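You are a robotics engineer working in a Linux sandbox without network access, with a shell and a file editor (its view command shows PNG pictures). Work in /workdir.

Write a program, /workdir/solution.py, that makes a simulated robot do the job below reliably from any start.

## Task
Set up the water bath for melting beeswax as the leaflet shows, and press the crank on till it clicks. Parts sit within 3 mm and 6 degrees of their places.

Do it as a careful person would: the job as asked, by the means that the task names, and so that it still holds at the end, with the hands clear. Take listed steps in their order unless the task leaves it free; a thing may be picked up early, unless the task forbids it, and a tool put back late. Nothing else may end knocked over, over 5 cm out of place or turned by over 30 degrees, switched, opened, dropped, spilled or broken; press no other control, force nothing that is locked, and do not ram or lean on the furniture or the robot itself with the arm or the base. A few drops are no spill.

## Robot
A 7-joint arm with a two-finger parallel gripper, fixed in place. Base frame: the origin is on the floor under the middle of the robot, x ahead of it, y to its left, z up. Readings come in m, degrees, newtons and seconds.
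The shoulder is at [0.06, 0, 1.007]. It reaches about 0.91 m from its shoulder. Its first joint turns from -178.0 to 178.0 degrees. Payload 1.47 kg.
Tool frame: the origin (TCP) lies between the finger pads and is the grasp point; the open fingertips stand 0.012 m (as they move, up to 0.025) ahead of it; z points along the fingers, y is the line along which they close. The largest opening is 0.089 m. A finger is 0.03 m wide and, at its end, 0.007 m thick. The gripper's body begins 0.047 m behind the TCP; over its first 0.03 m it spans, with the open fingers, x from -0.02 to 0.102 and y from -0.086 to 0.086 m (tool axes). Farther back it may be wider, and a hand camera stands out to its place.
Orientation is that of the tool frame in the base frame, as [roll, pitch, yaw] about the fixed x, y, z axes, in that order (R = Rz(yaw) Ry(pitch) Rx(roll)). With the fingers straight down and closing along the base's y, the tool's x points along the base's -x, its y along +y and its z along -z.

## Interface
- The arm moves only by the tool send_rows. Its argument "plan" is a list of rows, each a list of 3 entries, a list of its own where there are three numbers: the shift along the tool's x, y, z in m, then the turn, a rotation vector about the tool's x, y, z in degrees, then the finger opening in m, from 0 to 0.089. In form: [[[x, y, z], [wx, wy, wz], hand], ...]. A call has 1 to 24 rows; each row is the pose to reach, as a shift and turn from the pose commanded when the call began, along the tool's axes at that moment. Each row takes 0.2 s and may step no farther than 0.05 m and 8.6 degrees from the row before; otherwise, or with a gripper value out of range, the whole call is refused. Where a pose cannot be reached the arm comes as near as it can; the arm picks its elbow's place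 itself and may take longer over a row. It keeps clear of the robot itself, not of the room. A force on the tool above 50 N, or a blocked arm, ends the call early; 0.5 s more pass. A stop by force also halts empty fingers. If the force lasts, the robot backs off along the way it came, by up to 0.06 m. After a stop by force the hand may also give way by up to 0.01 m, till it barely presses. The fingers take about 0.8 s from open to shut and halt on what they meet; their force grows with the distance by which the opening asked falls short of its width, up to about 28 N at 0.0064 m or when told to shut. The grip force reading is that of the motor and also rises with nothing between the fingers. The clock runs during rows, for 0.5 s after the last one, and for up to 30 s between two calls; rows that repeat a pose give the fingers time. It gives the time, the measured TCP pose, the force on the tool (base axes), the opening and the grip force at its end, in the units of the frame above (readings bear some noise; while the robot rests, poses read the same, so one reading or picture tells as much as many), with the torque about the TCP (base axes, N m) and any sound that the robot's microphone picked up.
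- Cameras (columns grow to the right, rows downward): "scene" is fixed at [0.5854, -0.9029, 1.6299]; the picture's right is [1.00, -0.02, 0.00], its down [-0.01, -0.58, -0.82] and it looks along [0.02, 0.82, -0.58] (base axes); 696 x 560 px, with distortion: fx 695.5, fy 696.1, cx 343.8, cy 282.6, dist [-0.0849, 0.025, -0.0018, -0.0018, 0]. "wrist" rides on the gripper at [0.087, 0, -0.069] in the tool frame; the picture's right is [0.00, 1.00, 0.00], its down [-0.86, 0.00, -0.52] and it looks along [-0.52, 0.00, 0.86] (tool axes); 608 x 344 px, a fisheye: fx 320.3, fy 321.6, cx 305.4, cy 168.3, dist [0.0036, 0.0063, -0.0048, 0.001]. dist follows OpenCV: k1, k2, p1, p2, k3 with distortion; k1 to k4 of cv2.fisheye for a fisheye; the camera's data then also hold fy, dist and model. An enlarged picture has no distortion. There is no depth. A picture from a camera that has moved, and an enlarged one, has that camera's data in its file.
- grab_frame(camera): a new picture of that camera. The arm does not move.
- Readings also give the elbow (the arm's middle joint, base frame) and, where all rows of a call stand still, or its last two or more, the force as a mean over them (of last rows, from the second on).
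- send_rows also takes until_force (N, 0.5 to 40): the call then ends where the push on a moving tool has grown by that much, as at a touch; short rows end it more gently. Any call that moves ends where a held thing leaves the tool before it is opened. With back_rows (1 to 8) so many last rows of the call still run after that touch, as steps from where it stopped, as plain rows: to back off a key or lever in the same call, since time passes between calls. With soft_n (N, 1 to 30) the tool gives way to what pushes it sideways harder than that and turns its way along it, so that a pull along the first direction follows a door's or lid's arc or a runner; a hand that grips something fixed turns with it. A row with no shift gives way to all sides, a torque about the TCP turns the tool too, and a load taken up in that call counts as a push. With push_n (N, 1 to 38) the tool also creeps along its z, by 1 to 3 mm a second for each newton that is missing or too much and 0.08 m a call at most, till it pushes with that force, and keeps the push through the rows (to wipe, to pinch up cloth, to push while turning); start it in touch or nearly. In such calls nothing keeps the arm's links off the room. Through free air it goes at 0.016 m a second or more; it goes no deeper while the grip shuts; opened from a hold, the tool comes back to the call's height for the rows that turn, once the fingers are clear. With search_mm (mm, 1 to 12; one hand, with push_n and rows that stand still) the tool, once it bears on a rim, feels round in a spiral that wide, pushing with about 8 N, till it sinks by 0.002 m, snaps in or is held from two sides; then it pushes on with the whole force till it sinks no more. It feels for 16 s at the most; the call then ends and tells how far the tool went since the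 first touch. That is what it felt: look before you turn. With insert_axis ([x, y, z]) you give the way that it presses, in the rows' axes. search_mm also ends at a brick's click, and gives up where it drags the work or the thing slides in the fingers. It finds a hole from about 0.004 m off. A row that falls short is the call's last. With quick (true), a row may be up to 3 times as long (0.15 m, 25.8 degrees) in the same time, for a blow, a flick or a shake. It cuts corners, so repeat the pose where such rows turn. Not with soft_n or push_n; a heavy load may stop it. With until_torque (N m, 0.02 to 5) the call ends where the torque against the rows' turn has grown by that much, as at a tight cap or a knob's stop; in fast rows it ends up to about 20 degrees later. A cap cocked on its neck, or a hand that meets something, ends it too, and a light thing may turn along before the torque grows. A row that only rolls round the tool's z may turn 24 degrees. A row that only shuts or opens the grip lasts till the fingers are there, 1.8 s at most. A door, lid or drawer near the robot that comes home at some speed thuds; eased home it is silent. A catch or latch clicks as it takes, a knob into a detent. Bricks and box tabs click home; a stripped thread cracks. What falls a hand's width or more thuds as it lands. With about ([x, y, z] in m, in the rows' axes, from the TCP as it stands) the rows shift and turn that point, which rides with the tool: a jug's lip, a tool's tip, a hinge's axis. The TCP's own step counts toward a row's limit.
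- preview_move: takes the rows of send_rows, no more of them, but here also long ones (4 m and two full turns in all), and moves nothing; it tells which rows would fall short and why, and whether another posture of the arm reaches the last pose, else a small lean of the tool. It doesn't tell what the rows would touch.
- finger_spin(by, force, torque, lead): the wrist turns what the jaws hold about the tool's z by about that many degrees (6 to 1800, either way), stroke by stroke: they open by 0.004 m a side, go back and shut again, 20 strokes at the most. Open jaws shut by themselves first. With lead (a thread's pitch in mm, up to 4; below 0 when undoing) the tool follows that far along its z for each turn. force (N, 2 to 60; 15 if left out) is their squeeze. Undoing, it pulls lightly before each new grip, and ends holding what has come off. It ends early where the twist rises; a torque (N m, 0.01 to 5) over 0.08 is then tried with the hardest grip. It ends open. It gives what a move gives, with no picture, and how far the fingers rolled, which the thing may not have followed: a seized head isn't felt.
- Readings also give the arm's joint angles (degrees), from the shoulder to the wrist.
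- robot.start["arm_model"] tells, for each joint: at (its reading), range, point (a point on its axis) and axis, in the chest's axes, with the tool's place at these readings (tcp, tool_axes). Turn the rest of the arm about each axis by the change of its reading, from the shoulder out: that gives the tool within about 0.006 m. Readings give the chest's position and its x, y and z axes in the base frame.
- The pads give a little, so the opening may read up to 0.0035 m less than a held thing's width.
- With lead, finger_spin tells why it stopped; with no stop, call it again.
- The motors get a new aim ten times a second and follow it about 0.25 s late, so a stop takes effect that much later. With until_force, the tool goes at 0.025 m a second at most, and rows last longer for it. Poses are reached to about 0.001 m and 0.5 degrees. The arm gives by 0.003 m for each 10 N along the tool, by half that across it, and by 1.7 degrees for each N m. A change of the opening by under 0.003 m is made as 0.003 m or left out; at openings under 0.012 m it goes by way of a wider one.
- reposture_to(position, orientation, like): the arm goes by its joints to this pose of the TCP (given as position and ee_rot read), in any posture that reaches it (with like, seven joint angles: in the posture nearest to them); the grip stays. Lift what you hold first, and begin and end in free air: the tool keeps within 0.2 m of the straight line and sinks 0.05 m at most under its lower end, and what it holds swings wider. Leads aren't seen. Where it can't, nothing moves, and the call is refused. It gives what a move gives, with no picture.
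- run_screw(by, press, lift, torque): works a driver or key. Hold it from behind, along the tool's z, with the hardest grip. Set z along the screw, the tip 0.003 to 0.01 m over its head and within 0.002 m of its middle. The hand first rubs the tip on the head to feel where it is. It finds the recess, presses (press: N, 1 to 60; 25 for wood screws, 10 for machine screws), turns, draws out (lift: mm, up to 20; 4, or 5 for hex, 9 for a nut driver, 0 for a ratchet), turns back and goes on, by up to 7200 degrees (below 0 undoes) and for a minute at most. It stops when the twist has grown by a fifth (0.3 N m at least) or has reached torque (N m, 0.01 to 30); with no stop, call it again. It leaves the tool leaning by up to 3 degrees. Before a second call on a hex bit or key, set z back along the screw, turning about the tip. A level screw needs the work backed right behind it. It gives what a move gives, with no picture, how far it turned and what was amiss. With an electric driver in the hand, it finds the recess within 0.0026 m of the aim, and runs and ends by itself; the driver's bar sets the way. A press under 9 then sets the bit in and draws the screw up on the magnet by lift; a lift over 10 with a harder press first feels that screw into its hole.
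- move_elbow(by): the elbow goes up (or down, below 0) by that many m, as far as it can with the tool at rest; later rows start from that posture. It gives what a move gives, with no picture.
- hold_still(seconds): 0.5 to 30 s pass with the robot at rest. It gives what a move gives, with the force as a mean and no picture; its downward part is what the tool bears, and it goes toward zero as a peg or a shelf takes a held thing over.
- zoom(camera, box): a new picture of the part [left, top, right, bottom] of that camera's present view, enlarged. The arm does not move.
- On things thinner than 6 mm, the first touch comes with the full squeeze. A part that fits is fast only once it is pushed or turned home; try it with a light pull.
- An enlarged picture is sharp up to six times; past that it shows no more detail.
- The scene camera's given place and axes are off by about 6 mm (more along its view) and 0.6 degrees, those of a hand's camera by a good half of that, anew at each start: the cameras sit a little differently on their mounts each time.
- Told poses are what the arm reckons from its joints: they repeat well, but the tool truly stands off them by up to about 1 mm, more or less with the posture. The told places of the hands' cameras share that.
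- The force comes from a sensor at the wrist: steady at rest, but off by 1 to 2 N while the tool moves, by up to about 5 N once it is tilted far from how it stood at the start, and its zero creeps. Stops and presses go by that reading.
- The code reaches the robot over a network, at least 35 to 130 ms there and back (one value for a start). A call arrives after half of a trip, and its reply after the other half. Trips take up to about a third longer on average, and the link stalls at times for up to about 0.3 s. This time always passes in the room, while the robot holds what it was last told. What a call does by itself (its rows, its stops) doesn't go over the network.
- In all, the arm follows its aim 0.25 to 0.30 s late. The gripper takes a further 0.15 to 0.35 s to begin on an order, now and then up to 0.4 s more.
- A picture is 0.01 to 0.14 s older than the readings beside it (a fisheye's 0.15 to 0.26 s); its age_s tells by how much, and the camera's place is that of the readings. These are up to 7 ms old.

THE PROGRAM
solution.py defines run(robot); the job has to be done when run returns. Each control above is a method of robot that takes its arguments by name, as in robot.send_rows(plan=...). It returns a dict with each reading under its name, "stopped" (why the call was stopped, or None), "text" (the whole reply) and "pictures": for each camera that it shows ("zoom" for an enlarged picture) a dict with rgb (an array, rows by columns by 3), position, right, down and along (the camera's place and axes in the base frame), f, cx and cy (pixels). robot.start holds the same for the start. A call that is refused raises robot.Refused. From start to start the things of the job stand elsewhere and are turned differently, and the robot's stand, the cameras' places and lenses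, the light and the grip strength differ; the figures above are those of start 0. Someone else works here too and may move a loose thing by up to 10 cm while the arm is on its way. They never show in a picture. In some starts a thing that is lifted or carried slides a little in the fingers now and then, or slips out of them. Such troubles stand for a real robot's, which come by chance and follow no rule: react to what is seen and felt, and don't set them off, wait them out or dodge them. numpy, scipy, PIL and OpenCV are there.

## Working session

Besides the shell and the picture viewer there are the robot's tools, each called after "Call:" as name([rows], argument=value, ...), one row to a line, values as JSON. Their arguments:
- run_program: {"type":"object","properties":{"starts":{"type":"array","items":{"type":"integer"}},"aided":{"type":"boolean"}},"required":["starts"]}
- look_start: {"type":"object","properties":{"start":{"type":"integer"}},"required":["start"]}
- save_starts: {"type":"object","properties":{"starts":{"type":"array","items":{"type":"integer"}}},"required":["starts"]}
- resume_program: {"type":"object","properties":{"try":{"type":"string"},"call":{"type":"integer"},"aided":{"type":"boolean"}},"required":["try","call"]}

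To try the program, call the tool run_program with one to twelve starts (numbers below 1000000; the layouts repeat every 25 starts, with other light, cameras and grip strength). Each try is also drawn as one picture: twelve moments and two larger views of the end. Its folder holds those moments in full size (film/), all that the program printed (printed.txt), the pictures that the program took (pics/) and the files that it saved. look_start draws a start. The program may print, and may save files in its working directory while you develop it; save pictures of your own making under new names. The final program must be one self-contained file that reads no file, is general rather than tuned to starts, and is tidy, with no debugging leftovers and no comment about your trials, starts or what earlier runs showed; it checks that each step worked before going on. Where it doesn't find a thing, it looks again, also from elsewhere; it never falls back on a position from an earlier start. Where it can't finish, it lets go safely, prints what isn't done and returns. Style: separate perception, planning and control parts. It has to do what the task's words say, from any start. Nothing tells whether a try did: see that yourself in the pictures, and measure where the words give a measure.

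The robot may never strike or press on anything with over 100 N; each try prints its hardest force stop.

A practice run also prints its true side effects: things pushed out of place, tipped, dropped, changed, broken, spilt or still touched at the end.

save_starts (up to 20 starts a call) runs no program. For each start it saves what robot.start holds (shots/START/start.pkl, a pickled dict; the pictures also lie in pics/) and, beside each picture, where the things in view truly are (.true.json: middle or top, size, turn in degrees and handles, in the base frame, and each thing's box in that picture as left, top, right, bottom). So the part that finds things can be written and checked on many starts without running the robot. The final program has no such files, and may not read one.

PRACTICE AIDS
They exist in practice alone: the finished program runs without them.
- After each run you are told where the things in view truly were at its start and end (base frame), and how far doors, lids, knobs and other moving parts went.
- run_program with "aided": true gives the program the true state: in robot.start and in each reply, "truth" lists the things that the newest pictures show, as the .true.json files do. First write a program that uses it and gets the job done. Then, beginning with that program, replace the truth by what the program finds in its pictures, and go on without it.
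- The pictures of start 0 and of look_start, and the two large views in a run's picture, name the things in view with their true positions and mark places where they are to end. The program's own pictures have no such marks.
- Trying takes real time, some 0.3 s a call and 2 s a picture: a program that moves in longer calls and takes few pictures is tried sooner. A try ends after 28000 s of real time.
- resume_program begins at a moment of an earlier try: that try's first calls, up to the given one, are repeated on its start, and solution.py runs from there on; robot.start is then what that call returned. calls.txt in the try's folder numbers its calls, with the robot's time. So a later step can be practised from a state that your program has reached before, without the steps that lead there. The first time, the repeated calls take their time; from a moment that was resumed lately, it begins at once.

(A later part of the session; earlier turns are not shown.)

```bash
cd /workdir && cat src/d_fit.py src/e_scan.py
```

```text
# ======================================================================
# Perception: pictures, and fitting shapes to their edges
# ======================================================================

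DIRECTIONS = 8


class Body:
    """A shape at a pose: in the base frame or, while it is held, in the tool frame."""

    def __init__(self, name, shape, pose, held=False):
        self.name, self.shape, self.pose, self.held = name, shape, pose, held

    def placed(self, tool):
        return tool @ self.pose if self.held else self.pose

    def moved(self, pose, held=False):
        return Body(self.name, self.shape, pose, held)

    @property
    def centre(self):
        return carry(self.pose, self.shape.centre)


def hand_body(opening):
    return Body("hand", hand_shape(round(opening, 4)), np.eye(4), held=True)


CAMERA_BODY = Body("camera", CAMERA_SHAPE, np.eye(4), held=True)


def camera_pose(picture):
    axes = np.c_[picture["right"], picture["down"], picture["along"]]
    return frame(Rotation.from_matrix(axes).as_matrix(), picture["position"])


class Camera:
    """A camera's lens, how far it truly sits from its told place (error) and how the board's colour looks to it."""

    def __init__(self, name, picture, mount_doubt, view_doubt):
        self.name, self.mount_doubt, self.view_doubt = name, mount_doubt, view_doubt
        self.error, self.beige = np.zeros(6), None
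        self.fisheye = picture.get("model") == "fisheye"
        self.focus = np.array([picture["f"], picture.get("fy", picture["f"])])
        self.middle = np.array([picture["cx"], picture["cy"]])
        self.dist = picture.get("dist", [0.0] * 5)
        self.size = np.array(picture["rgb"].shape[1::-1])

    def pixels(self, points):
        """Where points in the camera's axes appear in its plain, distorted picture."""
        flat = points[:, :2] / np.maximum(points[:, 2:], 1e-3)
        r, k = np.maximum(np.linalg.norm(flat, axis=1, keepdims=True), 1e-9), self.dist
        if self.fisheye:
            angle = np.arctan(r)
            scale = angle * np.polyval([k[3], k[2], k[1], k[0], 1], angle ** 2) / r
        else:
            scale = np.polyval([k[1], k[0], 1], np.minimum(r, 1.0) ** 2)
        return flat * scale * self.focus + self.middle


class View:
    """An undistorted picture with the camera's pose and the hand's state."""

    COLOUR_AXES = np.array([[1 / 3, 1 / 3, 1 / 3], [0.9, -0.9, 0.0], [0.35, 0.35, -0.7]], np.float32)

    def __init__(self, picture, camera, tool, opening, links=np.zeros((0, 3))):
        self.rgb, self.camera, self.opening, self.links = picture["rgb"], camera, opening, links
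        self.focus, self.middle = picture["f"], np.array([picture["cx"], picture["cy"]])
        self.told, self.size = camera_pose(picture), np.array(self.rgb.shape[1::-1])
        if camera.name == "wrist":
            self.told[:3, 3] = carry(tool, WRIST_CAMERA[:3, 3])
            tool = self.told @ inverse(WRIST_CAMERA)
        self.tool, self.slip = tool, np.zeros(6)
        self.hand = [hand_body(opening)] + [CAMERA_BODY] * (camera.name != "wrist")
        self._levels, self._oriented = {}, None

    @property
    def pose(self):
        return twisted(twisted(self.told, self.camera.error), self.slip)

    def project(self, points):
        """Pixels and depths of points in the base frame."""
        local = carry(inverse(self.pose), points)
        depth = np.maximum(local[..., 2], 1e-3)
        return local[..., :2] / depth[..., None] * self.focus + self.middle, depth

    def inside(self, pixels, margin=2):
        return ((pixels > margin) & (pixels < self.size - 1 - margin)).all(-1)

    def level(self, halvings):
        """Log brightness and two colour channels, halved in size so often, and their grain."""
        if halvings not in self._levels:
            if halvings:
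                image = cv2.pyrDown(self.level(halvings - 1)[0])
            else:
                image = cv2.GaussianBlur(self.rgb.astype(np.float32), (0, 0), 0.7)
                image = np.log(image + 25.0) @ self.COLOUR_AXES.T
            self._levels[halvings] = image, float(np.median(np.linalg.norm(np.diff(image[::4], axis=1), axis=2)))
        return self._levels[halvings]

    def oriented_edges(self):
        """For each of the directions, how strong (0 to 255) an edge runs that way through each pixel."""
        if self._oriented is None:
            image, grain = self.level(0)
            image = cv2.GaussianBlur(image, (0, 0), 0.8)
            dx, dy = (cv2.Sobel(image, cv2.CV_32F, *order, scale=0.25) for order in ((1, 0), (0, 1)))
            cosine, sine = (dy * dy - dx * dx).sum(2), -2 * (dx * dy).sum(2)
            slope = np.sqrt(np.hypot(cosine, sine))
            sharp = (slope - cv2.blur(slope, (9, 9))).clip(0, None)
            strength = 255 * sharp ** 2 / (sharp ** 2 + (0.8 * grain + 0.008) ** 2)
            angle, steps = np.arctan2(sine, cosine), np.arange(DIRECTIONS, dtype=np.float32)[:, None, None]
            likeness = np.cos(angle - steps * np.float32(2 * np.pi / DIRECTIONS)).clip(0, None)
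            self._oriented = (strength * likeness ** 2).astype(np.uint8)
        return self._oriented


def sample(image, pixels):
    """The image's values at an array of pixel positions."""
    grid = pixels.reshape(len(pixels), -1, 2).astype(np.float32)
    values = cv2.remap(image, grid, None, cv2.INTER_LINEAR, borderMode=cv2.BORDER_REPLICATE)
    return values.reshape(pixels.shape[:-1] + image.shape[2:])


def hidden_by(bodies, links, tool, eye, points, own=None):
    """Which points the bodies or the arm's links hide from the eye; the hand gets a safety rim."""
    rays, links = unit(points - eye), links - eye
    nearest = np.minimum(rays @ links.T, np.linalg.norm(points - eye, axis=1)[:, None]).clip(0, None)
    hidden = ((links ** 2).sum(1) - 2 * nearest * (rays @ links.T) + nearest ** 2 < LINK_SHADOW ** 2).any(1)
    for body in bodies:
        back = inverse(body.placed(tool))
        shrink = 0.0002 if body is own else -0.001 if body.name in ("hand", "camera") else 0.0005
        hidden[~hidden] = body.shape.hides(carry(back, points[~hidden]), carry(back, eye), shrink)
    return hidden


class Trace:
    """A body's visible contour points in one view, and the picture's edges across each of them."""

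    STEPS = 24

    def __init__(self, view, body, others, reach):
        self.view, self.body = view, body
        pose, eye = body.placed(view.tool), view.pose[:3, 3]
        rows = body.shape.contours(carry(inverse(pose), eye))
        points, along = carry(pose, rows[:, :3]), rows[:, 3:6] @ pose[:3, :3].T
        pixels, depth = view.project(points)
        tangent = (view.project(points + along * 1e-4)[0] - pixels) * (depth / view.focus / 1e-4)[:, None]
        keep = view.inside(pixels, 4) & (np.linalg.norm(tangent, axis=1) > 0.25)
        keep[keep] = ~hidden_by([body] + others, view.links, view.tool, eye, points[keep], body)
        self.rows, self.points, self.pixels = rows[keep], points[keep], pixels[keep]
        self.weight = rows[keep, 6] * np.minimum(1.0, np.linalg.norm(tangent[keep], axis=1) + 0.2)
        self.count = int(keep.sum())
        if not self.count:
            return
        tangent = unit(tangent[keep])
        self.normal = np.c_[-tangent[:, 1], tangent[:, 0]]
        slant = ((self.pixels - view.middle) * self.normal).sum(1) / view.focus
        self.gradient = np.c_[self.normal, -slant] @ view.pose[:3, :3].T
        self._read_edges(tangent, depth[keep] / view.focus, reach)

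    def _read_edges(self, tangent, grain_size, reach):
        """Fills offsets (m across the contour) and strengths (0 to 1) of the edges within reach."""
        pixel = float(np.median(grain_size))
        halvings = int(max(0, np.ceil(np.log2(reach / pixel / self.STEPS))))
        image, grain = self.view.level(halvings)
        scale = 2 ** halvings
        half = int(np.clip(np.ceil(reach / pixel / scale), 4, self.STEPS)) + 3
        across = np.arange(-half, half + 1)
        taps = np.linspace(-1, 1, 5) * np.clip(0.0009 / pixel / scale, 1.0, 5.0)
        grid = (self.pixels[:, None, None] / scale + across[:, None, None] * self.normal[:, None, None]
                + taps[:, None] * tangent[:, None, None])
        profile = sample(image, grid).mean(2)
        slope = np.linalg.norm(profile[:, 2:] - profile[:, :-2], axis=2)
        padded = np.pad(slope, ((0, 0), (2, 2)), mode="edge")
        before, here, after = slope[:, :-2], slope[:, 1:-1], slope[:, 2:]
        sharp = here - 0.7 * np.minimum(padded[:, :-6], padded[:, 6:])
        strength = sharp ** 2 / (sharp ** 2 + (2.0 * grain + 0.015) ** 2)
        self.strength = np.where((here > before) & (here >= after) & (sharp > 0), strength, 0.0)
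        bend = np.maximum(2 * here - before - after, 1e-9)
        self.step = (grain_size * scale)[:, None]
        self.offsets = (across[2:-2] + np.clip(0.5 * (after - before) / bend, -0.5, 0.5)) * self.step

    def rates(self, pose):
        """How each offset changes as the contour is twisted in the axes of the given frame."""
        lever = np.cross(self.points - pose[:3, 3], self.gradient)
        return np.c_[self.gradient @ pose[:3, :3], lever @ pose[:3, :3]]

    def support(self, shift, blur):
        """Each edge's strength, faded with its distance from the shifted contour."""
        blur = np.maximum(blur, 0.8 * self.step)
        return self.strength * np.exp(-0.5 * ((self.offsets - shift) / blur) ** 2)

    def match(self, blur):
        """The offset of the best edge for each point, and the trust in it."""
        support = self.support(0.0, blur)
        best = support.argmax(1)[:, None]
        return (np.take_along_axis(self.offsets, best, 1)[:, 0],
                np.take_along_axis(support, best, 1)[:, 0] * self.weight)

    def ratings(self, shifts, blur):
        """The summed support for each of many sets of shifts."""
        grid = np.arange(-self.STEPS - 1, self.STEPS + 2)
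        table = np.stack([self.support(k * self.step, blur).max(1) for k in grid], 1) * self.weight[:, None]
        table[:, [0, -1]] = 0
        index = np.rint(shifts / self.step[:, 0]).astype(int).clip(grid[0], grid[-1]) - grid[0]
        return table[np.arange(self.count), index].sum(1)


def traces_of(body, views, scene, reach):
    traces = []
    for view in views:
        others = [other for other in [*scene, *view.hand] if other.name != body.name]
        traces.append(Trace(view, body, others, reach))
    return [trace for trace in traces if trace.count]


def doubt(shift, tilt, spin=None, lift=None):
    """Standard deviations of a twist: shift and lift in m, tilt and spin (about z) in degrees."""
    spin, lift = tilt if spin is None else spin, shift if lift is None else lift
    return np.r_[shift, shift, lift, np.radians([tilt, tilt, spin])]


def pivot_of(body, upright):
    """The frame, at the body's middle, in which its doubt is given."""
    return frame(np.eye(3) if upright else body.pose[:3, :3], body.centre)


def twist_body(body, pivot, twist):
    body.pose = twisted(pivot, twist) @ inverse(pivot) @ body.pose


def hunt(body, views, scene, spread, upright=True, rounds=2):
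    """Random search, within the spread, for the pose at which the contours find most edges."""
    random = np.random.default_rng(0)
    for _ in range(rounds):
        pivot = pivot_of(body, upright)
        reach = 2.2 * max(spread[:3].max(), 0.7 * spread[3:].max() * body.shape.radius, 0.0007)
        traces = traces_of(body, views, scene, reach)
        if not traces:
            return
        rates = [trace.rates(trace.view.tool @ pivot if body.held else pivot) for trace in traces]
        seeds = np.zeros((1, 6))
        for width, count in ((1.0, 2500), (0.3, 1000), (0.1, 500)):
            twists = seeds[random.integers(len(seeds), size=count)] + random.normal(size=(count, 6)) * spread * width
            twists[:len(seeds)] = seeds
            blur = reach * (0.02 + 0.07 * width)
            rating = sum(trace.ratings(twists @ rate.T, blur) for trace, rate in zip(traces, rates))
            rating *= np.exp(-0.01 * ((twists / spread) ** 2).sum(1))
            seeds = twists[np.argsort(-rating)[:10]]
        twist_body(body, pivot, seeds[0])
        spread = spread * 0.4


EDGE_NOISE = 0.0004


def settle(body, views, scene, spread, upright=True, blurs=(0.001, 0.0007, 0.0005, 0.0004, 0.0003)):
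    """Least-squares polish of a pose; returns the share of its contours that lies on edges."""
    done = np.zeros(6)
    for blur in blurs:
        pivot = pivot_of(body, upright)
        normal, right = np.diag(spread ** -2.0), -done / spread ** 2
        for trace in traces_of(body, views, scene, 3 * blur):
            rates = trace.rates(trace.view.tool @ pivot if body.held else pivot)
            offset, trust = trace.match(blur)
            trust = trust / (EDGE_NOISE ** 2 + 4 * trace.step[:, 0] ** 2)
            normal, right = normal + (rates.T * trust) @ rates, right + (rates.T * trust) @ offset
        twist = np.linalg.solve(normal, right)
        twist_body(body, pivot, twist)
        done += twist
    return agreement(body, views, scene)


def agreement(body, views, scene, blur=0.0005):
    traces = traces_of(body, views, scene, 3 * blur)
    return sum(trace.match(blur)[1].sum() for trace in traces) / (sum(t.weight.sum() for t in traces) + 5.0)


def adjust(bodies, spreads, views, scene, cameras, blurs):
    """Joint least squares for the poses of bodies, the mounts of cameras and a slight slip of each view.

    A body that is held, such as a finger, counts as known."""
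    free = [body for body in bodies if not body.held]
    items = free + cameras + views
    column = {id(item): slice(6 * i, 6 * i + 6) for i, item in enumerate(items)}
    sigma = np.concatenate(list(spreads) + [c.mount_doubt for c in cameras] + [v.camera.view_doubt for v in views])
    done = np.concatenate([np.zeros(6 * len(free))] + [c.error for c in cameras] + [v.slip for v in views])
    for blur in blurs:
        normal, right = np.diag(sigma ** -2.0), -done / sigma ** 2
        for body in bodies:
            for trace in traces_of(body, views, scene, 3 * blur):
                rates, view = np.zeros((trace.count, len(sigma))), trace.view
                if not body.held:
                    rates[:, column[id(body)]] = trace.rates(pivot_of(body, True))
                    rates[:, column[id(view)]] = -trace.rates(view.pose)
                if view.camera in cameras:
                    rates[:, column[id(view.camera)]] = -trace.rates(view.pose)
                offset, trust = trace.match(blur)
                trust = trust / (EDGE_NOISE ** 2 + 4 * trace.step[:, 0] ** 2)
                normal, right = normal + (rates.T * trust) @ rates, right + (rates.T * trust) @ offset
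        change = np.linalg.solve(normal, right)
        done = done + change
        for body in free:
            twist_body(body, pivot_of(body, True), change[column[id(body)]])
        for camera in cameras:
            camera.error = done[column[id(camera)]]
        for view in views:
            view.slip = done[column[id(view)]]


# ======================================================================
# Perception: searching pictures for a thing whose pose is unknown
# ======================================================================

# How well a pixel fits a colour, from its brightness, redness and yellowness as against the board's.
COLOURS = {
    "red": lambda light, red, yellow: ramp(red, 0.2, 0.45),
    "blue": lambda light, red, yellow: ramp(-yellow, 0.15, 0.35),
    "yellow": lambda light, red, yellow: ramp(yellow, 0.08, 0.2) * ramp(-red, -0.25, -0.15),
    "white": lambda light, red, yellow: ramp(light, -0.25, 0.0) * ramp(-yellow, 0.02, 0.06),
    "dark": lambda light, red, yellow: ramp(-light, 0.25, 0.5) * ramp(-abs(red + 0.03), -0.2, -0.1),
    "wood": lambda light, red, yellow: ramp(red, 0.04, 0.12) * ramp(yellow, 0.0, 0.08),
    "plain": lambda light, red, yellow: ramp(-yellow, -0.06, 0.05) * ramp(yellow, -0.35, -0.22) * ramp(-red, -0.2, -0.1),
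}


class Survey:
    """A view made ready for rating many poses at once; what is known already is blanked out."""

    def __init__(self, view, known):
        self.view, self.eye = view, view.pose[:3, 3]
        self.projection = (np.array([[view.focus, 0, view.middle[0]], [0, view.focus, view.middle[1]], [0, 0, 1]])
                           @ inverse(view.pose)[:3]).astype(np.float32)
        self.depth = np.zeros(view.rgb.shape[:2], np.float32)
        self.depth[3:-3, 3:-3] = np.inf
        self.unexplained = np.ones(view.rgb.shape[:2], np.uint8)
        for body in [*known, *view.hand]:
            self._blank(body)
        for pixel, depth in zip(*view.project(view.links)):
            if depth > 0.05:
                cv2.circle(self.depth, pixel.astype(int).tolist(), int(LINK_SHADOW * view.focus / depth), 0, -1)
        self._edges, self._colours = {}, {}

    def _blank(self, body):
        """Notes from what depth on the body hides things, and strikes out its own edges."""
        view, pose = self.view, body.placed(self.view.tool)
        for solid in body.shape.solids if not body.shape.clear else ():
            pixels, depth = view.project(carry(pose, solid.corners))
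            if (depth > 0.02).sum() > 2:
                cover = np.full_like(self.depth, np.inf)
                outline = cv2.convexHull(pixels[depth > 0.02].clip(-9999, 9999).astype(np.int32))
                cv2.fillConvexPoly(cover, outline, float(depth.max()))
                self.depth = np.minimum(self.depth, cover)
        rows = body.shape.contours(carry(inverse(pose), self.eye))
        rows = rows[~body.shape.hides(rows[:, :3], carry(inverse(pose), self.eye), 0.0002)]
        half = 0.005 if body.shape.radius > 0.2 else 0.002
        ends, depth = view.project(carry(pose, rows[:, None, :3] + rows[:, None, 3:6] * [[-half], [half]]))
        cv2.polylines(self.unexplained, list(np.rint(ends[depth.min(1) > 0.02]).astype(np.int32)), False, 0, 5)

    def edges(self, halvings):
        """For each direction, how strong an edge runs that way near each cell of a coarser grid."""
        if halvings not in self._edges:
            maps = self.view.oriented_edges() * self.unexplained
            for _ in range(halvings):
                maps = maps[:, :maps.shape[1] // 2 * 2, :maps.shape[2] // 2 * 2]
                maps = np.maximum(maps[:, ::2], maps[:, 1::2])
                maps = np.maximum(maps[:, :, ::2], maps[:, :, 1::2])
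            maps = np.stack([cv2.blur(cv2.dilate(m.astype(np.float32), None), (3, 3)) for m in maps])
            self._edges[halvings] = (maps - 0.5 * np.roll(maps, DIRECTIONS // 2, 0)).clip(0, None) / 255
        return self._edges[halvings]

    def colour(self, name):
        if name not in self._colours:
            channels = np.moveaxis(self.view.level(1)[0] - self.view.camera.beige, -1, 0)
            self._colours[name] = cv2.blur(cv2.dilate(COLOURS[name](*channels).astype(np.float32), None), (3, 3))
        return self._colours[name]

    def _cells(self, points):
        """Rows and columns of points in homogeneous picture coordinates (along axis 1), and which are in sight."""
        depth = np.maximum(points[:, 2], 1e-3)
        row, column = ((points[:, i] / depth + 0.5).clip(0, self.view.size[i] - 1).astype(np.int32) for i in (1, 0))
        return row, column, depth < self.depth[row, column]

    def sees(self, middles, radius):
        """Which of the balls reach into the picture."""
        column, row, depth = self.projection[:, :3] @ middles.T + self.projection[:, 3:]
        (width, height), rim = self.view.size, 0.7 * radius * self.view.focus
        return (depth > 0.05) & (column > -rim) & (row > -rim) & (column < width * depth + rim) & (row < height * depth + rim)

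    def colour_evidence(self, shape, poses):
        """For each pose, the summed fit of the colour spots and how many of them are in sight."""
        matrices = (self.projection @ poses).reshape(-1, 4)
        fit, count = np.zeros((2, len(poses)))
        for name, spots in shape.spots.items():
            spots = np.c_[spots, np.ones(len(spots))].astype(np.float32)
            row, column, free = self._cells((matrices @ spots.T).reshape(len(poses), 3, -1))
            if name in shape.facing:
                free &= ((poses[:, :3, :3] @ shape.facing[name]) * (self.eye - poses[:, :3, 3])).sum(1)[:, None] > 0
            fit += (self.colour(name)[row >> 1, column >> 1] * free).sum(1)
            count += free.sum(1)
        return fit, count

    def edge_evidence(self, shape, poses, tolerance, stride):
        """For each pose, the summed edge strength under the contour points and how many of them are in sight."""
        matrices = self.projection @ poses
        halvings = int(np.clip(np.rint(np.log2(tolerance * self.view.focus / abs(matrices[:, 2, 3].mean()) / 1.5)), 0, 5))
        towards = np.einsum("nij,ni->nj", poses[:, :3, :3], self.eye - poses[:, :3, 3]) - shape.centre
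        codes, which = np.unique(np.rint(unit(towards) * 4 + 4).astype(int) @ [81, 9, 1], return_inverse=True)
        sketches = np.stack([shape.sketch((code // 81 - 4, code // 9 % 9 - 4, code % 9 - 4)) for code in codes])
        rows = np.ascontiguousarray(np.swapaxes(sketches[:, ::stride, :6], 1, 2), np.float32)[which]
        points, along = matrices[..., :3] @ rows[:, :3] + matrices[..., 3:], matrices[..., :3] @ rows[:, 3:]
        tangent = along[:, :2] * points[:, 2:] - points[:, :2] * along[:, 2:]
        direction = np.rint(np.arctan2(tangent[:, 1], tangent[:, 0]) * (DIRECTIONS / np.pi)).astype(np.int32)
        (row, column, free), maps = self._cells(points), self.edges(halvings)
        strength = maps[direction % DIRECTIONS, np.minimum(row >> halvings, maps.shape[1] - 1),
                        np.minimum(column >> halvings, maps.shape[2] - 1)]
        return (strength * free).sum(1) * stride, free.sum(1) * stride


def rate_poses(shape, poses, surveys, tolerance, stride=1):
    """How well each pose fits the pictures, from 0 to 1: first by colour and then, where that fits, by edges."""
    if len(poses) > 10000:
        return np.concatenate([rate_poses(shape, batch, surveys, tolerance, stride)
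                               for batch in np.array_split(poses, len(poses) // 5000)])
    poses = poses.astype(np.float32)
    middles = poses[:, :3, :3] @ shape.centre + poses[:, :3, 3]
    sights = [(survey, np.flatnonzero(survey.sees(middles, shape.radius))) for survey in surveys]
    colour, edges = np.zeros((2, 2, len(poses)))
    for survey, seen in sights:
        if len(seen):
            colour[:, seen] += survey.colour_evidence(shape, poses[seen])
    colour = colour[0] / (colour[1] + 0.5)
    for survey, seen in sights:
        seen = seen[colour[seen] > 0.2]
        if len(seen):
            edges[:, seen] += survey.edge_evidence(shape, poses[seen], tolerance, stride)
    return edges[0] / (edges[1] + 30) * (0.5 + 0.5 * colour)


def distinct(shape, poses, ratings, count, apart):
    """Indices of the best poses that differ from one another by more than a turn about the shape's own axis."""
    marks = carry(poses, np.array([Z * shape.low[2], Z * shape.high[2], shape.centre, *shape.spots.get("dark", [])[:1]]))
    chosen, ratings = [], ratings.copy()
    while len(chosen) < count and ratings.max() > 0:
        chosen.append(ratings.argmax())
        ratings[np.linalg.norm(marks - marks[chosen[-1]], axis=2).max(1) < apart] = 0
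    return chosen


def polish(shape, pose, surveys, spread, tolerances):
    """Random local search from a coarse pose; returns the best pose and its rating."""
    random, seeds = np.random.default_rng(0), pose[None]
    for tolerance in tolerances:
        poses = seeds[random.integers(len(seeds), size=400)]
        twists = random.normal(size=(400, 6)) * spread * tolerance / tolerances[0]
        twists[0] = 0
        middles = carry(poses, shape.centre[None])[:, 0] + twists[:, :3]
        poses[:, :3, :3] = rotation(twists[:, 3:]) @ poses[:, :3, :3]
        poses[:, :3, 3] = middles - poses[:, :3, :3] @ shape.centre
        ratings = rate_poses(shape, poses, surveys, tolerance)
        seeds = poses[np.argsort(-ratings)[:6]]
    return seeds[0], ratings.max()


def resting(shape, turn, places):
    """Poses of a shape that lies, turned so, with its middle over each of the places."""
    return frames(turn, places - turn @ shape.centre * [1, 1, 0] - Z * (shape.corners @ turn[2]).min())


def scan(shape, turns, places, surveys, step, spread, count=8):
    """The likeliest poses, with their ratings, of a shape that lies in one of the turns on one of the places."""
    poses = np.concatenate([resting(shape, turn, places).astype(np.float32) for turn in turns])
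    poses = poses[np.argsort(-rate_poses(shape, poses, surveys, step, 3))[:max(500, len(poses) // 30)]]
    poses = poses[distinct(shape, poses, rate_poses(shape, poses, surveys, 0.8 * step), count, 2 * step)]
    if not len(poses):
        return []
    tolerances = step * np.array([0.8, 0.6, 0.45, 0.3, 0.22])
    poses = frames(rotation(rotation_vector(poses[:, :3, :3])), poses[:, :3, 3])
    poses, ratings = map(np.array, zip(*[polish(shape, pose, surveys, spread, tolerances) for pose in poses]))
    best = distinct(shape, poses, ratings * (ratings > 0.7 * ratings.max()), 3, 0.004)
    return list(zip(poses[best], ratings[best]))


TABLE_HEIGHT = 0.74


def find_board(view):
    """The board, or None: the oblong that is yellower inside than outside all along its rim."""
    rim = rectangle(330, 160, 10, spacing=45.0)
    outward = 0.016 * np.cross(rim[:, 3:6], Z)
    places = np.array([(x, y, TABLE_HEIGHT) for x in np.arange(0.1, 0.95, 0.012) for y in np.arange(-0.8, 0.8, 0.012)
                       if 0.35 < np.hypot(x, y) < 0.95], np.float32)
    yellow, best = np.ascontiguousarray(view.level(1)[0][..., 2]), (0.0, None)
    for turn in (about(Z, degrees) for degrees in range(0, 180, 3)):
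        inner, outer = (sample(yellow, view.project(places[:, None] + (rim[:, :3] + shift) @ turn.T)[0] / 2)
                        for shift in (-outward, outward))
        alike = np.abs(inner - np.median(inner, axis=1, keepdims=True)) < 0.05
        shares = (ramp(inner - outer, 0.015, 0.05) * alike).mean(1)
        if shares.max() > best[0]:
            best = shares.max(), frame(turn, places[shares.argmax()])
    share, pose = best
    if share < 0.3:
        return None
    if pose[:3, 1] @ pose[:3, 3] < 0:
        pose = pose @ frame(about(Z, 180))
    board = Body("board", SHAPES["board"], pose)
    hunt(board, [view], [], doubt(0.008, 0.2, 1.5, 0.003))
    return board


def board_colour(board, views):
    """The board's colour as the camera of these views sees it."""
    spots = carry(board.pose, np.array(grid_of(range(-300, 301, 20), range(-140, 141, 20), 10)) * MM)
    pixels = [(view, view.project(spots)[0]) for view in views]
    return np.median(np.vstack([sample(view.level(1)[0], at / 2)[view.inside(at)] for view, at in pixels]), axis=0)
```

```bash
cd /workdir && cat src/f_world.py src/g_plan.py src/h_grasp.py
```

```text
# ======================================================================
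# Perception: what stands where
# ======================================================================

BOARD_THICKNESS = 0.01

# The directions of a thing that may point down while it lies still, the usual ones first.
RESTS = {"stand": [[-Z]], "pan": [[-Z], [Y, X]], "holder": [[-Z]], "cover": [[-Z], [(0.08, 0, 1)]],
         "tealight": [[-Z], [Z, X]], "lid": [[-Z], [(0.36, 0, -0.93), Z]], "beaker": [[-Z], [X]],
         "paddle": [[-Z], [(1, 1, 0), (1, 1, 0.3)]],
         "crank": [[(0.09, 1, 0), (0.09, -1, 0), -Z], [(-0.2, 0, 1), (0.09, 1, 0.4), (0.09, -1, 0.4),
                                                       (0.09, 1, -0.4), (0.09, -1, -0.4)]],
         "thermometer": [[X, (1, 0, -0.3)], [(1, 0, -0.5), (1, 0, 0.3), Z]]}

# The least share of a thing's contours that has to lie on edges of the pictures.
LEAST_AGREEMENT = {"beaker": 0.3, "thermometer": 0.5, "holder": 0.4, "pan": 0.45, "tealight": 0.42}


def rest_turns(name, downs, degrees):
    """Orientations of a thing that rests in one of the given ways, turned about the vertical in steps."""
    turns = []
    for down in unit(downs):
        tip = about(X, 180) if down[2] > 0.999 else turn_onto(down, -Z)
        period = SYMMETRY[name] if abs(down[2]) > 0.999 else 360
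        turns += [about(Z, yaw) @ tip for yaw in np.arange(0, max(period, 1), degrees)]
    return turns


def align_camera(camera, body, views, spread):
    """Corrects a camera's mount so that its views show a known body where it is."""
    seen = body.moved(body.pose, body.held)
    hunt(seen, views, [], spread, rounds=3)
    view = views[0]
    error = inverse(view.told) @ body.placed(view.tool) @ inverse(seen.placed(view.tool)) @ view.pose
    camera.error = np.r_[error[:3, 3], rotation_vector(error[:3, :3])]


class World:
    """The things on the table, as far as they have been found."""

    def __init__(self):
        self.bodies, self.table = {}, TABLE_HEIGHT

    def __getitem__(self, name):
        return self.bodies[name]

    def add(self, body):
        self.bodies[body.name] = body

    def standing(self, without=()):
        return [body for body in self.bodies.values() if not body.held and body.name not in without]

    def others(self, name):
        return [body for body in self.bodies.values() if body.name != name]

    def seat(self, name):
        """Where a part belongs; as the leaflet has it, whatever can turn lines up with the cover."""
        seat, parent = SEATS[name], self[SEATS[name].parent]
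        lines_up_with = self["cover"] if seat.parent in ("beaker", "paddle") else parent
        return frame(about(Z, heading(lines_up_with.pose[:3, 0])), carry(parent.pose, np.array([seat.x, 0, seat.z]) * MM))

    def goals(self, name):
        return spun(self.seat(name), SEATS[name].turns or range(0, 360, 15))

    def ground(self, points):
        """The points dropped onto the board or the table."""
        local = carry(inverse(self["board"].pose), points)
        on_board = (np.abs(local[:, :2]) < self["board"].shape.high[:2]).all(1)
        return np.c_[points[:, :2], self.table + BOARD_THICKNESS * on_board]

    def places(self, step, near=None, radius=0.0):
        """A grid of places on and round the board, or near a point."""
        if near is None:
            grid = np.stack(np.meshgrid(np.arange(-0.44, 0.44, step), np.arange(-0.22, 0.2, step), [0.0]), -1)
            return self.ground(carry(self["board"].pose, grid.reshape(-1, 3)))
        grid = np.stack(np.meshgrid(*[np.arange(-radius, radius, step)] * 2, [0.0]), -1).reshape(-1, 3)
        return self.ground(near + grid[np.linalg.norm(grid, axis=1) < radius])

    def fit(self, body, views, spread):
        """Draws a body onto the pictures' edges, starting within the spread; returns its agreement."""
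        hunt(body, views, self.others(body.name), spread)
        return settle(body, views, self.others(body.name), spread)

    def gap(self, body):
        """The distance from a body to whatever is nearest; below zero where they overlap."""
        skin = body.shape.skin(max(0.003, body.shape.radius / 14))
        return clearance(body.pose[None], np.c_[skin, np.zeros(len(skin))], self.standing([body.name]), self.table)[0]

    def find(self, name, views, near=None, radius=0.0):
        """Searches the views for a thing that lies on the board or the table; returns its body or None."""
        shape, surveys = SHAPES[name], [Survey(view, self.others(name)) for view in views]
        step = float(np.clip(shape.radius / 6, 0.005, 0.009))
        degrees = min(15.0, np.degrees(1.3 * step / shape.radius))
        lean = 1.0 if shape.radius > 0.05 else 7.0
        for downs in RESTS[name]:
            found = []
            for pose, rating in scan(shape, rest_turns(name, downs, degrees), self.places(step, near, radius), surveys,
                                     step, doubt(0.5 * step, lean, 0.5 * degrees, 0.003)):
                body = Body(name, shape, pose)
                share = self.fit(body, views, doubt(0.0015, 0.5 * lean, 0.15 * degrees))
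                DBG.append((name, round(float(rating), 2), round(float(share), 2), body.centre.round(3), round(angle_between(body.pose[:3, 2], Z)), round(self.gap(body) * 1000, 1)))
                if share > LEAST_AGREEMENT.get(name, 0.48) and abs(self.gap(body)) < 0.0045:
                    found.append((share + 0.5 * rating, body))
            if found:
                return max(found, key=lambda item: item[0])[1]
        return None

    def calibrate(self, eyes, views):
        """Works out both cameras' true mounts from views of the fingers and the board."""
        board = self["board"]
        wrist, scene = ([view for view in views if view.camera is camera] for camera in (eyes.wrist, eyes.scene))
        align_camera(eyes.wrist, hand_body(wrist[0].opening), wrist, doubt(0.004, 0.02))
        hunt(board, wrist, [], doubt(0.012, 0.02, 1.0, 0.005), rounds=3)
        align_camera(eyes.scene, board, scene, doubt(0.012, 0.4, 1.0, 0.008))
        self.refine(eyes, views, ["board"], [0.002, 0.0015, 0.001, 0.001])
        self.level_board(board.centre[2] + BOARD_THICKNESS / 2)
        eyes.wrist.beige, eyes.scene.beige = board_colour(board, wrist), board_colour(board, scene)

    def refine(self, eyes, views, names, blurs):
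        """Adjusts the cameras and the named things together."""
        bodies = [self[name] for name in names if name in self.bodies]
        hand = hand_body(next(view.opening for view in views if view.camera is eyes.wrist))
        adjust(bodies + [hand], [doubt(0.005, 0.1 if body.name == "board" else 2, 1) for body in bodies], views,
               self.standing(), [eyes.wrist, eyes.scene], blurs)

    def level_board(self, top):
        board = self["board"]
        self.table = top - BOARD_THICKNESS
        board.pose = frame(about(Z, heading(board.pose[:3, 0])), [*board.centre[:2], self.table])


DBG = []
# ======================================================================
# Planning: reach, room and routes
# ======================================================================

class Kinematics:
    """The arm with its elbow straight up, kept well inside its joints' ranges."""

    LOW = np.radians([-170, -100, 0, 39, -125, -5, -166])
    HIGH = np.radians([170, 110, 0, 172, 125, 168, 166])

    def __init__(self, start):
        model, chest = start["arm_model"], frame(np.transpose(start["chest axes"]), start["chest position"])
        self.points, self.axes = carry(chest, model["point"]), unit(model["axis"] @ chest[:3, :3].T)
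        self.tool = chest @ frame(rotation(rotation_vector(np.transpose(model["tool_axes"]))), model["tcp"])
        self.given, self.shoulder = np.radians(model["at"]), self.points[1]

    def forward(self, angles):
        """Tool poses, joint axes and points on these axes, for rows of joint angles."""
        turn, shift = np.tile(np.eye(3), (len(angles), 1, 1)), np.zeros((len(angles), 3))
        axes, points = [], []
        for axis, point, change in zip(self.axes, self.points, (angles - self.given).T):
            axes.append(turn @ axis)
            points.append(turn @ point + shift)
            turn = turn @ rotation(change[:, None] * axis)
            shift = points[-1] - turn @ point
        return frames(turn, shift) @ self.tool, np.stack(axes, 1), np.stack(points, 1)

    def solve(self, tools):
        """Joint angles for a stack of tool poses, and which of the poses they reach."""
        offset = tools[:, :3, 3] - 0.2 * tools[:, :3, 2] - self.shoulder
        outward = unit(offset * [1, 1, 0])
        swing = np.arctan2(outward[:, 1], outward[:, 0])
        roll = np.arctan2((tools[:, :3, 1] * outward).sum(1), (tools[:, :3, 0] * outward).sum(1))
        angles = np.tile(np.radians([0.0, 10, 0, 95, 0, 65, 0]), (len(tools), 1))
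        angles[:, 0], angles[:, 6] = swing, -roll
        todo, reached = np.arange(len(tools)), np.zeros(len(tools), bool)
        for _ in range(20):
            poses, axes, points = self.forward(angles[todo])
            miss = np.c_[tools[todo, :3, 3] - poses[:, :3, 3],
                         0.25 * rotation_vector(tools[todo, :3, :3] @ np.swapaxes(poses[:, :3, :3], 1, 2))]
            reached[todo] = np.linalg.norm(miss, axis=1) < 0.0007
            rates = np.concatenate([np.cross(axes, poses[:, None, :3, 3] - points), 0.25 * axes], 2)
            rates[:, 2] = 0
            step = (rates @ np.linalg.solve(np.swapaxes(rates, 1, 2) @ rates + 1e-4 * np.eye(6), miss[..., None]))[..., 0]
            step /= np.maximum(1, np.abs(step).max(1, keepdims=True) / 0.5)
            angles[todo] = (angles[todo] + step).clip(self.LOW, self.HIGH)
            todo = todo[~reached[todo]]
            if not len(todo):
                break
        return angles, reached

    def strain(self, tools):
        """How awkward each pose is for the arm; infinite where it is out of reach."""
        angles, reached = self.solve(tools)
        elbow, twist, bend, roll = np.degrees(angles[:, 3:]).T
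        strain = (ramp(-elbow, -62, -39) ** 2 + ramp(abs(twist), 30, 125) ** 2 + ramp(-bend, -35, 5) ** 2
                  + 0.15 * ramp(abs(roll), 0, 166) + 0.6 * ramp(abs(roll), 135, 166))
        return np.where(reached, strain, np.inf)

    def links(self, angles):
        """Middles of spheres that fill the arm from the shoulder to the hand."""
        tools, _, points = self.forward(angles)
        knots = [points[:, 1], points[:, 3], points[:, 4], carry(tools, [[0, 0, -0.25]])[:, 0], points[:, 6]]
        return np.stack([a + (b - a) * share for a, b, count in zip(knots, knots[1:], (5, 7, 1, 2))
                         for share in np.arange(1, count + 1) / count], 1)


@functools.lru_cache(maxsize=None)
def hand_probe(opening, spacing=0.004):
    """Points on the hand's skin, each with the extra room that it should keep."""
    fingers = finger_shape(opening).skin(spacing)
    rest = np.vstack([palm_shape(opening).skin(2.5 * spacing), CAMERA_SHAPE.skin(2.5 * spacing)])
    return np.vstack([np.c_[fingers, np.zeros(len(fingers))], np.c_[rest, np.full(len(rest), 0.004)]])


def probe_for(opening, load=None):
    probe = hand_probe(round(opening, 3))
    if load is None:
        return probe
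    skin = carry(load.pose, load.shape.skin(max(0.003, load.shape.radius / 14)))
    return np.vstack([probe, np.c_[skin, np.zeros(len(skin))]])


def clearance(tools, probe, bodies, table, reach=0.03):
    """For each tool pose, the least room between the probe and the table or a body, capped at reach."""
    points = carry(tools.astype(np.float32), probe[:, :3].astype(np.float32)).reshape(-1, 3)
    room, (x, y, z) = points[:, 2] - table, np.ascontiguousarray(points.T)
    for body in bodies:
        corners = carry(body.pose, body.shape.corners)
        low, high = corners.min(0) - reach, corners.max(0) + reach
        near = np.flatnonzero((z < high[2]) & (x > low[0]) & (x < high[0]) & (y > low[1]) & (y < high[1]))
        if len(near):
            room[near] = np.minimum(room[near], body.shape.distance(carry(inverse(body.pose), points[near]), reach))
    return (np.minimum(room, reach).reshape(len(tools), -1) - probe[:, 3]).min(1)


class Router:
    """Finds ways for the hand between the things on the table."""

    MARGIN = 0.02

    def __init__(self, kinematics, world):
        self.kinematics, self.world = kinematics, world

    def room(self, tools, probe, without=()):
        return clearance(tools, probe, self.world.standing(without), self.world.table)

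    def arm_is_clear(self, tools):
        """Whether the arm reaches each pose with its links off the things."""
        angles, reached = self.kinematics.solve(tools)
        links = self.kinematics.links(angles)
        room = clearance(frames(np.eye(3), links.reshape(-1, 3)), np.zeros((1, 4)), self.world.standing(),
                         self.world.table, 0.1)
        return reached & (room.reshape(len(tools), -1).min(1) > LINK_RADIUS + 0.01)

    def route(self, start, goal, probe):
        """A free path between two poses that rises no higher than it has to, or None."""
        ends = np.array([start, goal])
        room_at_ends = self.room(ends, probe)
        for pull in (0.0, 0.04, 0.08, 0.13, 0.19):
            path = self._sweep(start, goal, pull)
            length = np.r_[0, np.cumsum(step_lengths(path, 1.0, 500.0))]
            need = np.minimum(self.MARGIN, np.minimum(room_at_ends[0] + 0.4 * length,
                                                      room_at_ends[1] + 0.4 * (length[-1] - length)) - 0.001)
            path = self._lifted(path, length, need, probe)
            if path is not None:
                path = np.concatenate([[start], straight_path(start, path[0]), path[1:], straight_path(path[-1], goal)])
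                if self.arm_is_clear(path[2:]).all() and self.room(path, probe).min() >= need.min() - 0.001:
                    return path
        return None

    def _sweep(self, start, goal, pull):
        """Draws in towards the shoulder, crosses while turning the way that the last joint allows, and goes out."""
        first, last = (shifted(pose, pull * unit((self.kinematics.shoulder - pose[:3, 3]) * [1, 1, 0]))
                       for pose in (start, goal))
        change = np.degrees(np.diff(self.kinematics.solve(np.array([first, last]))[0], axis=0)[0])
        spin = change[0] - change[6]
        spin += wrap(heading(last[:3, 1]) - heading(first[:3, 1]) - spin)
        lean = rotation_vector(first[:3, :3].T @ about(Z, -spin) @ last[:3, :3])
        count = int(max(np.linalg.norm(last[:3, 3] - first[:3, 3]) / 0.02, abs(spin) / 7, np.linalg.norm(lean) / 0.1)) + 1
        shares = np.arange(1, count + 1)[:, None] / count
        crossing = frames(about(Z, spin * shares) @ first[:3, :3] @ rotation(lean * shares),
                          first[:3, 3] + (last[:3, 3] - first[:3, 3]) * shares)
        if not pull:
            return np.concatenate([[start], crossing])
        return np.concatenate([[start], straight_path(start, first), crossing, straight_path(last, goal)])

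    def _lifted(self, path, length, need, probe):
        """The path raised wherever it lacks room, or None if that doesn't help."""
        lifts, tight = np.zeros(len(path)), np.arange(len(path))
        for _ in range(16):
            tight = tight[self.room(shifted(path[tight], lifts[tight, None] * Z), probe) < need[tight]]
            if not len(tight):
                apart = (np.abs(length[:, None] - length) - 0.03).clip(0, None)
                return shifted(path, (lifts - 1.2 * apart).max(1)[:, None] * Z)
            lifts[tight] += 0.015
        return None

    def viewpoint(self, target, distance, look, roll, opening=OPEN):
        """A tool pose from which the wrist camera sees the target about along `look`.

        roll is the wished angle (degrees) of the camera round the hand, from the side away from the shoulder."""
        aims = [about(Z, azimuth) @ about(Y, 180 - tilt) @ about(Z, spin)
                for tilt in (4, 15, 26, 37, 48, 59) for azimuth in range(0, 360, 20) for spin in range(0, 360, 20)]
        aims = np.array(aims)
        tools = frames(aims @ about(X, -8), target - distance * aims[:, :, 2]) @ inverse(WRIST_CAMERA)
        outward = heading(target - self.kinematics.shoulder)
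        rolls = wrap(np.degrees(np.arctan2(tools[:, 1, 0], tools[:, 0, 0])) - outward)
        cost = np.arccos((aims[:, :, 2] @ unit(look)).clip(-1, 1)) * 4 + np.abs(rolls - roll) / 60
        cost += 5 * ramp(tools[:, 2, 2], -0.8, -0.3)
        cost += self.kinematics.strain(tools)
        for index in np.argsort(cost)[:np.isfinite(cost).sum()]:
            tool = tools[index:index + 1]
            if self.room(tool, probe_for(opening))[0] > self.MARGIN and self.arm_is_clear(tool)[0]:
                return tool[0]
        return None
# ======================================================================
# Planning: how to take a part and how to put it down
# ======================================================================

APPROACH = 0.05     # the hand comes in and leaves along its fingers by this much
LIFT = 0.025        # a part is lifted, and waits over its place, this far clear
LEAST_ROOM = 0.0012

# pose: the part as it lies; grip: the tool in the part's frame; goal: where the part goes.
Transfer = collections.namedtuple("Transfer", "pose grip goal width")


def opening_round(width):
    return min(OPEN, width + 0.012)


def opening_to_release(width):
    return min(OPEN, max(width + 0.008, 0.014))


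@functools.lru_cache(maxsize=None)
def grips_of(hold):
    """Tool poses in the part's frame that pinch it at the hold, and what speaks against each."""
    contact = np.linspace((hold.x, hold.y, hold.low), (hold.x, hold.y, hold.high), 21) * MM
    tip, grips, costs = fingertip(hold.width * MM), [], []
    leans = [sign * lean for sign in (1, -1) for lean in (8, 16, 25, 35, 45, 55, 70, 90, 110, 125, 135, 145)] + [0]
    for flip, lean, depth, side in itertools.product((0, 180), leans, (1, 3, 5, 7, 10, 14), (-10, -5, 0, 5, 10)):
        turn = about(Z, hold.azimuth + 90 + flip) @ about(Y, 180 + lean)
        grip = frame(turn, contact[10] - turn @ (side * MM, 0, tip - depth * MM))
        across, _, along = carry(inverse(grip), contact).T
        on_pad = (np.abs(across) < 0.0135) & (along < tip - 0.001) & (along > tip - 0.037)
        length = on_pad.mean() * (hold.high - hold.low)
        if length > 6 and (abs(lean) > 20 or not side):
            grips.append(grip)
            costs.append(hold.cost + 2.0 * (1 - min(length, 18) / 18) + 20 * abs(across[on_pad].mean()))
    return np.array(grips), np.array(costs)


def lean_of(tools):
    return 180 - tilt(tools)


class Planner:
    """Chooses grips that work both where a part lies and where it is to go."""

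    def __init__(self, kinematics, world):
        self.kinematics, self.world, self.router = kinematics, world, Router(kinematics, world)

    def transfer(self, body, goals, depth, lean=60.0, goal_costs=0.0):
        """The best way to move the body to one of the goals, which it enters from that depth above; or None."""
        poses = body.pose[None] if SYMMETRY[body.name] else spun(body.pose, self._spins(body.pose))
        options = []
        for hold in HOLDS[body.name]:
            (grips, costs), width = grips_of(hold), hold.width * MM
            useful = (lean_of(poses @ grips[:, None]).min(1) < 60) & (lean_of(goals @ grips[:, None]).min(1) < lean)
            grips, costs = grips[useful], costs[useful]
            picks = self._costs(poses @ grips[:, None], 60, LIFT, [(opening_round(width), ()), (width, [body.name])])
            best = np.argsort(costs + picks.min(1))[:min(150, np.isfinite(picks.min(1)).sum())]
            places = self._costs(goals @ grips[best, None], lean, depth + LIFT,
                                 [(opening_to_release(width), [body.name]), (width, [body.name])])
            options += zip(grips[best], itertools.repeat(width), picks[best] + costs[best, None], places + goal_costs)
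        for _ in range(60 * bool(options)):
            grip, width, picks, places = min(options, key=lambda option: option[2].min() + option[3].min())
            if not np.isfinite(picks.min() + places.min()):
                break
            plan = Transfer(poses[picks.argmin()], grip, goals[places.argmin()], width)
            if not self._can_take(body, plan):
                picks[picks.argmin()] = np.inf
            elif not self.can_leave(body.name, plan.goal @ grip, width, depth):
                places[places.argmin()] = np.inf
            else:
                DBG.append((picks.min(), places.min()))
                return plan
        return None

    @staticmethod
    def _spins(pose):
        """Turns of a round part about its axis, among them the one that levels its y."""
        return heading(pose[2, :2]) + np.arange(0, 360, 15)

    def _costs(self, tools, lean, rise, hands):
        """What speaks against each of an array of tool poses: lean, strain and lack of room for the given hands."""
        flat = tools.reshape(-1, 4, 4)
        costs = np.where(lean_of(flat) < lean, 0.7 * (lean_of(flat) / 45) ** 2, np.inf)
        for height in (rise, 0.0):
            live = np.flatnonzero(np.isfinite(costs))
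            if len(live):
                costs[live] += 0.6 * self.kinematics.strain(shifted(flat[live], height * Z))
        room = np.full(len(flat), np.inf)
        for opening, without in hands:
            live = np.flatnonzero(np.isfinite(costs) & (room > LEAST_ROOM))
            for batch in np.array_split(live, len(live) // 500 + 1) if len(live) else ():
                probe = hand_probe(round(opening, 3), 0.009)
                room[batch] = np.minimum(room[batch], self.router.room(flat[batch], probe, without))
        costs += np.where(room > LEAST_ROOM, 2.5 * ramp(-room, -0.006, -LEAST_ROOM) ** 2, np.inf)
        return costs.reshape(tools.shape[:-2])

    def _is_free(self, start, end, opening, without):
        path = np.concatenate([[start], straight_path(start, end, 0.01)])
        return (self.router.room(path, probe_for(opening), without).min() > LEAST_ROOM - 0.0003
                and self.router.arm_is_clear(path[[0, -1]]).all())

    def _can_take(self, body, plan):
        tool = plan.pose @ plan.grip
        return (self._is_free(backed(tool, APPROACH), tool, opening_round(plan.width), ())
                and self._is_free(tool, shifted(tool, LIFT * Z), plan.width, [body.name]))

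    def can_leave(self, name, tool, width, depth):
        """Whether the hand can lower a part to that pose, let go of it and draw back."""
        return (self._is_free(shifted(tool, (depth + LIFT) * Z), tool, width, [name])
                and self._is_free(tool, backed(tool, APPROACH), opening_to_release(width), [name]))

    def best_goal(self, load, width, goals, depth, lean=60.0, goal_costs=0.0):
        """The best of the goals for a part that is in the hand already, or None."""
        tools = goals @ inverse(load.pose)
        costs = self._costs(tools, lean, depth + LIFT, [(opening_to_release(width), ()), (width, ())]) + goal_costs
        for index in np.argsort(costs)[:min(20, np.isfinite(costs).sum())]:
            if self.can_leave(load.name, tools[index], width, depth):
                return goals[index]
        return None

    def parking(self, name, down):
        """Free poses on the board for a part that rests with the given direction down, and their costs."""
        shape, board = SHAPES[name], self.world["board"]
        spots = carry(board.pose, np.array(grid_of(range(-280, 281, 28), range(-120, 121, 24), 10)) * MM)
        turns = [about(Z, yaw) @ rest_turns(name, [down], 360)[0] for yaw in range(0, 360, 30)]
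        obstacles, skin = self.world.standing([name, "board"]), shape.skin(shape.radius / 5)
        goals, costs = [], []
        for turn in turns:
            poses = resting(shape, turn, spots)
            inside = (np.abs(carry(inverse(board.pose) @ poses, skin)[..., :2]) < board.shape.high[:2] - 0.01).all((1, 2))
            room = clearance(poses, np.c_[skin, np.zeros(len(skin))], obstacles, -np.inf, 0.06)
            reach = np.linalg.norm((spots - self.kinematics.shoulder)[:, :2], axis=1)
            cost = np.where(inside & (room > 0.012), 3 * np.abs(reach - 0.55) + 25 * (0.06 - room), np.inf)
            best = distinct(shape, poses, 1 / (1 + cost), 3, 0.06)
            goals.extend(poses[best])
            costs.extend(cost[best])
        return np.reshape(goals, (-1, 4, 4)), np.array(costs)
```

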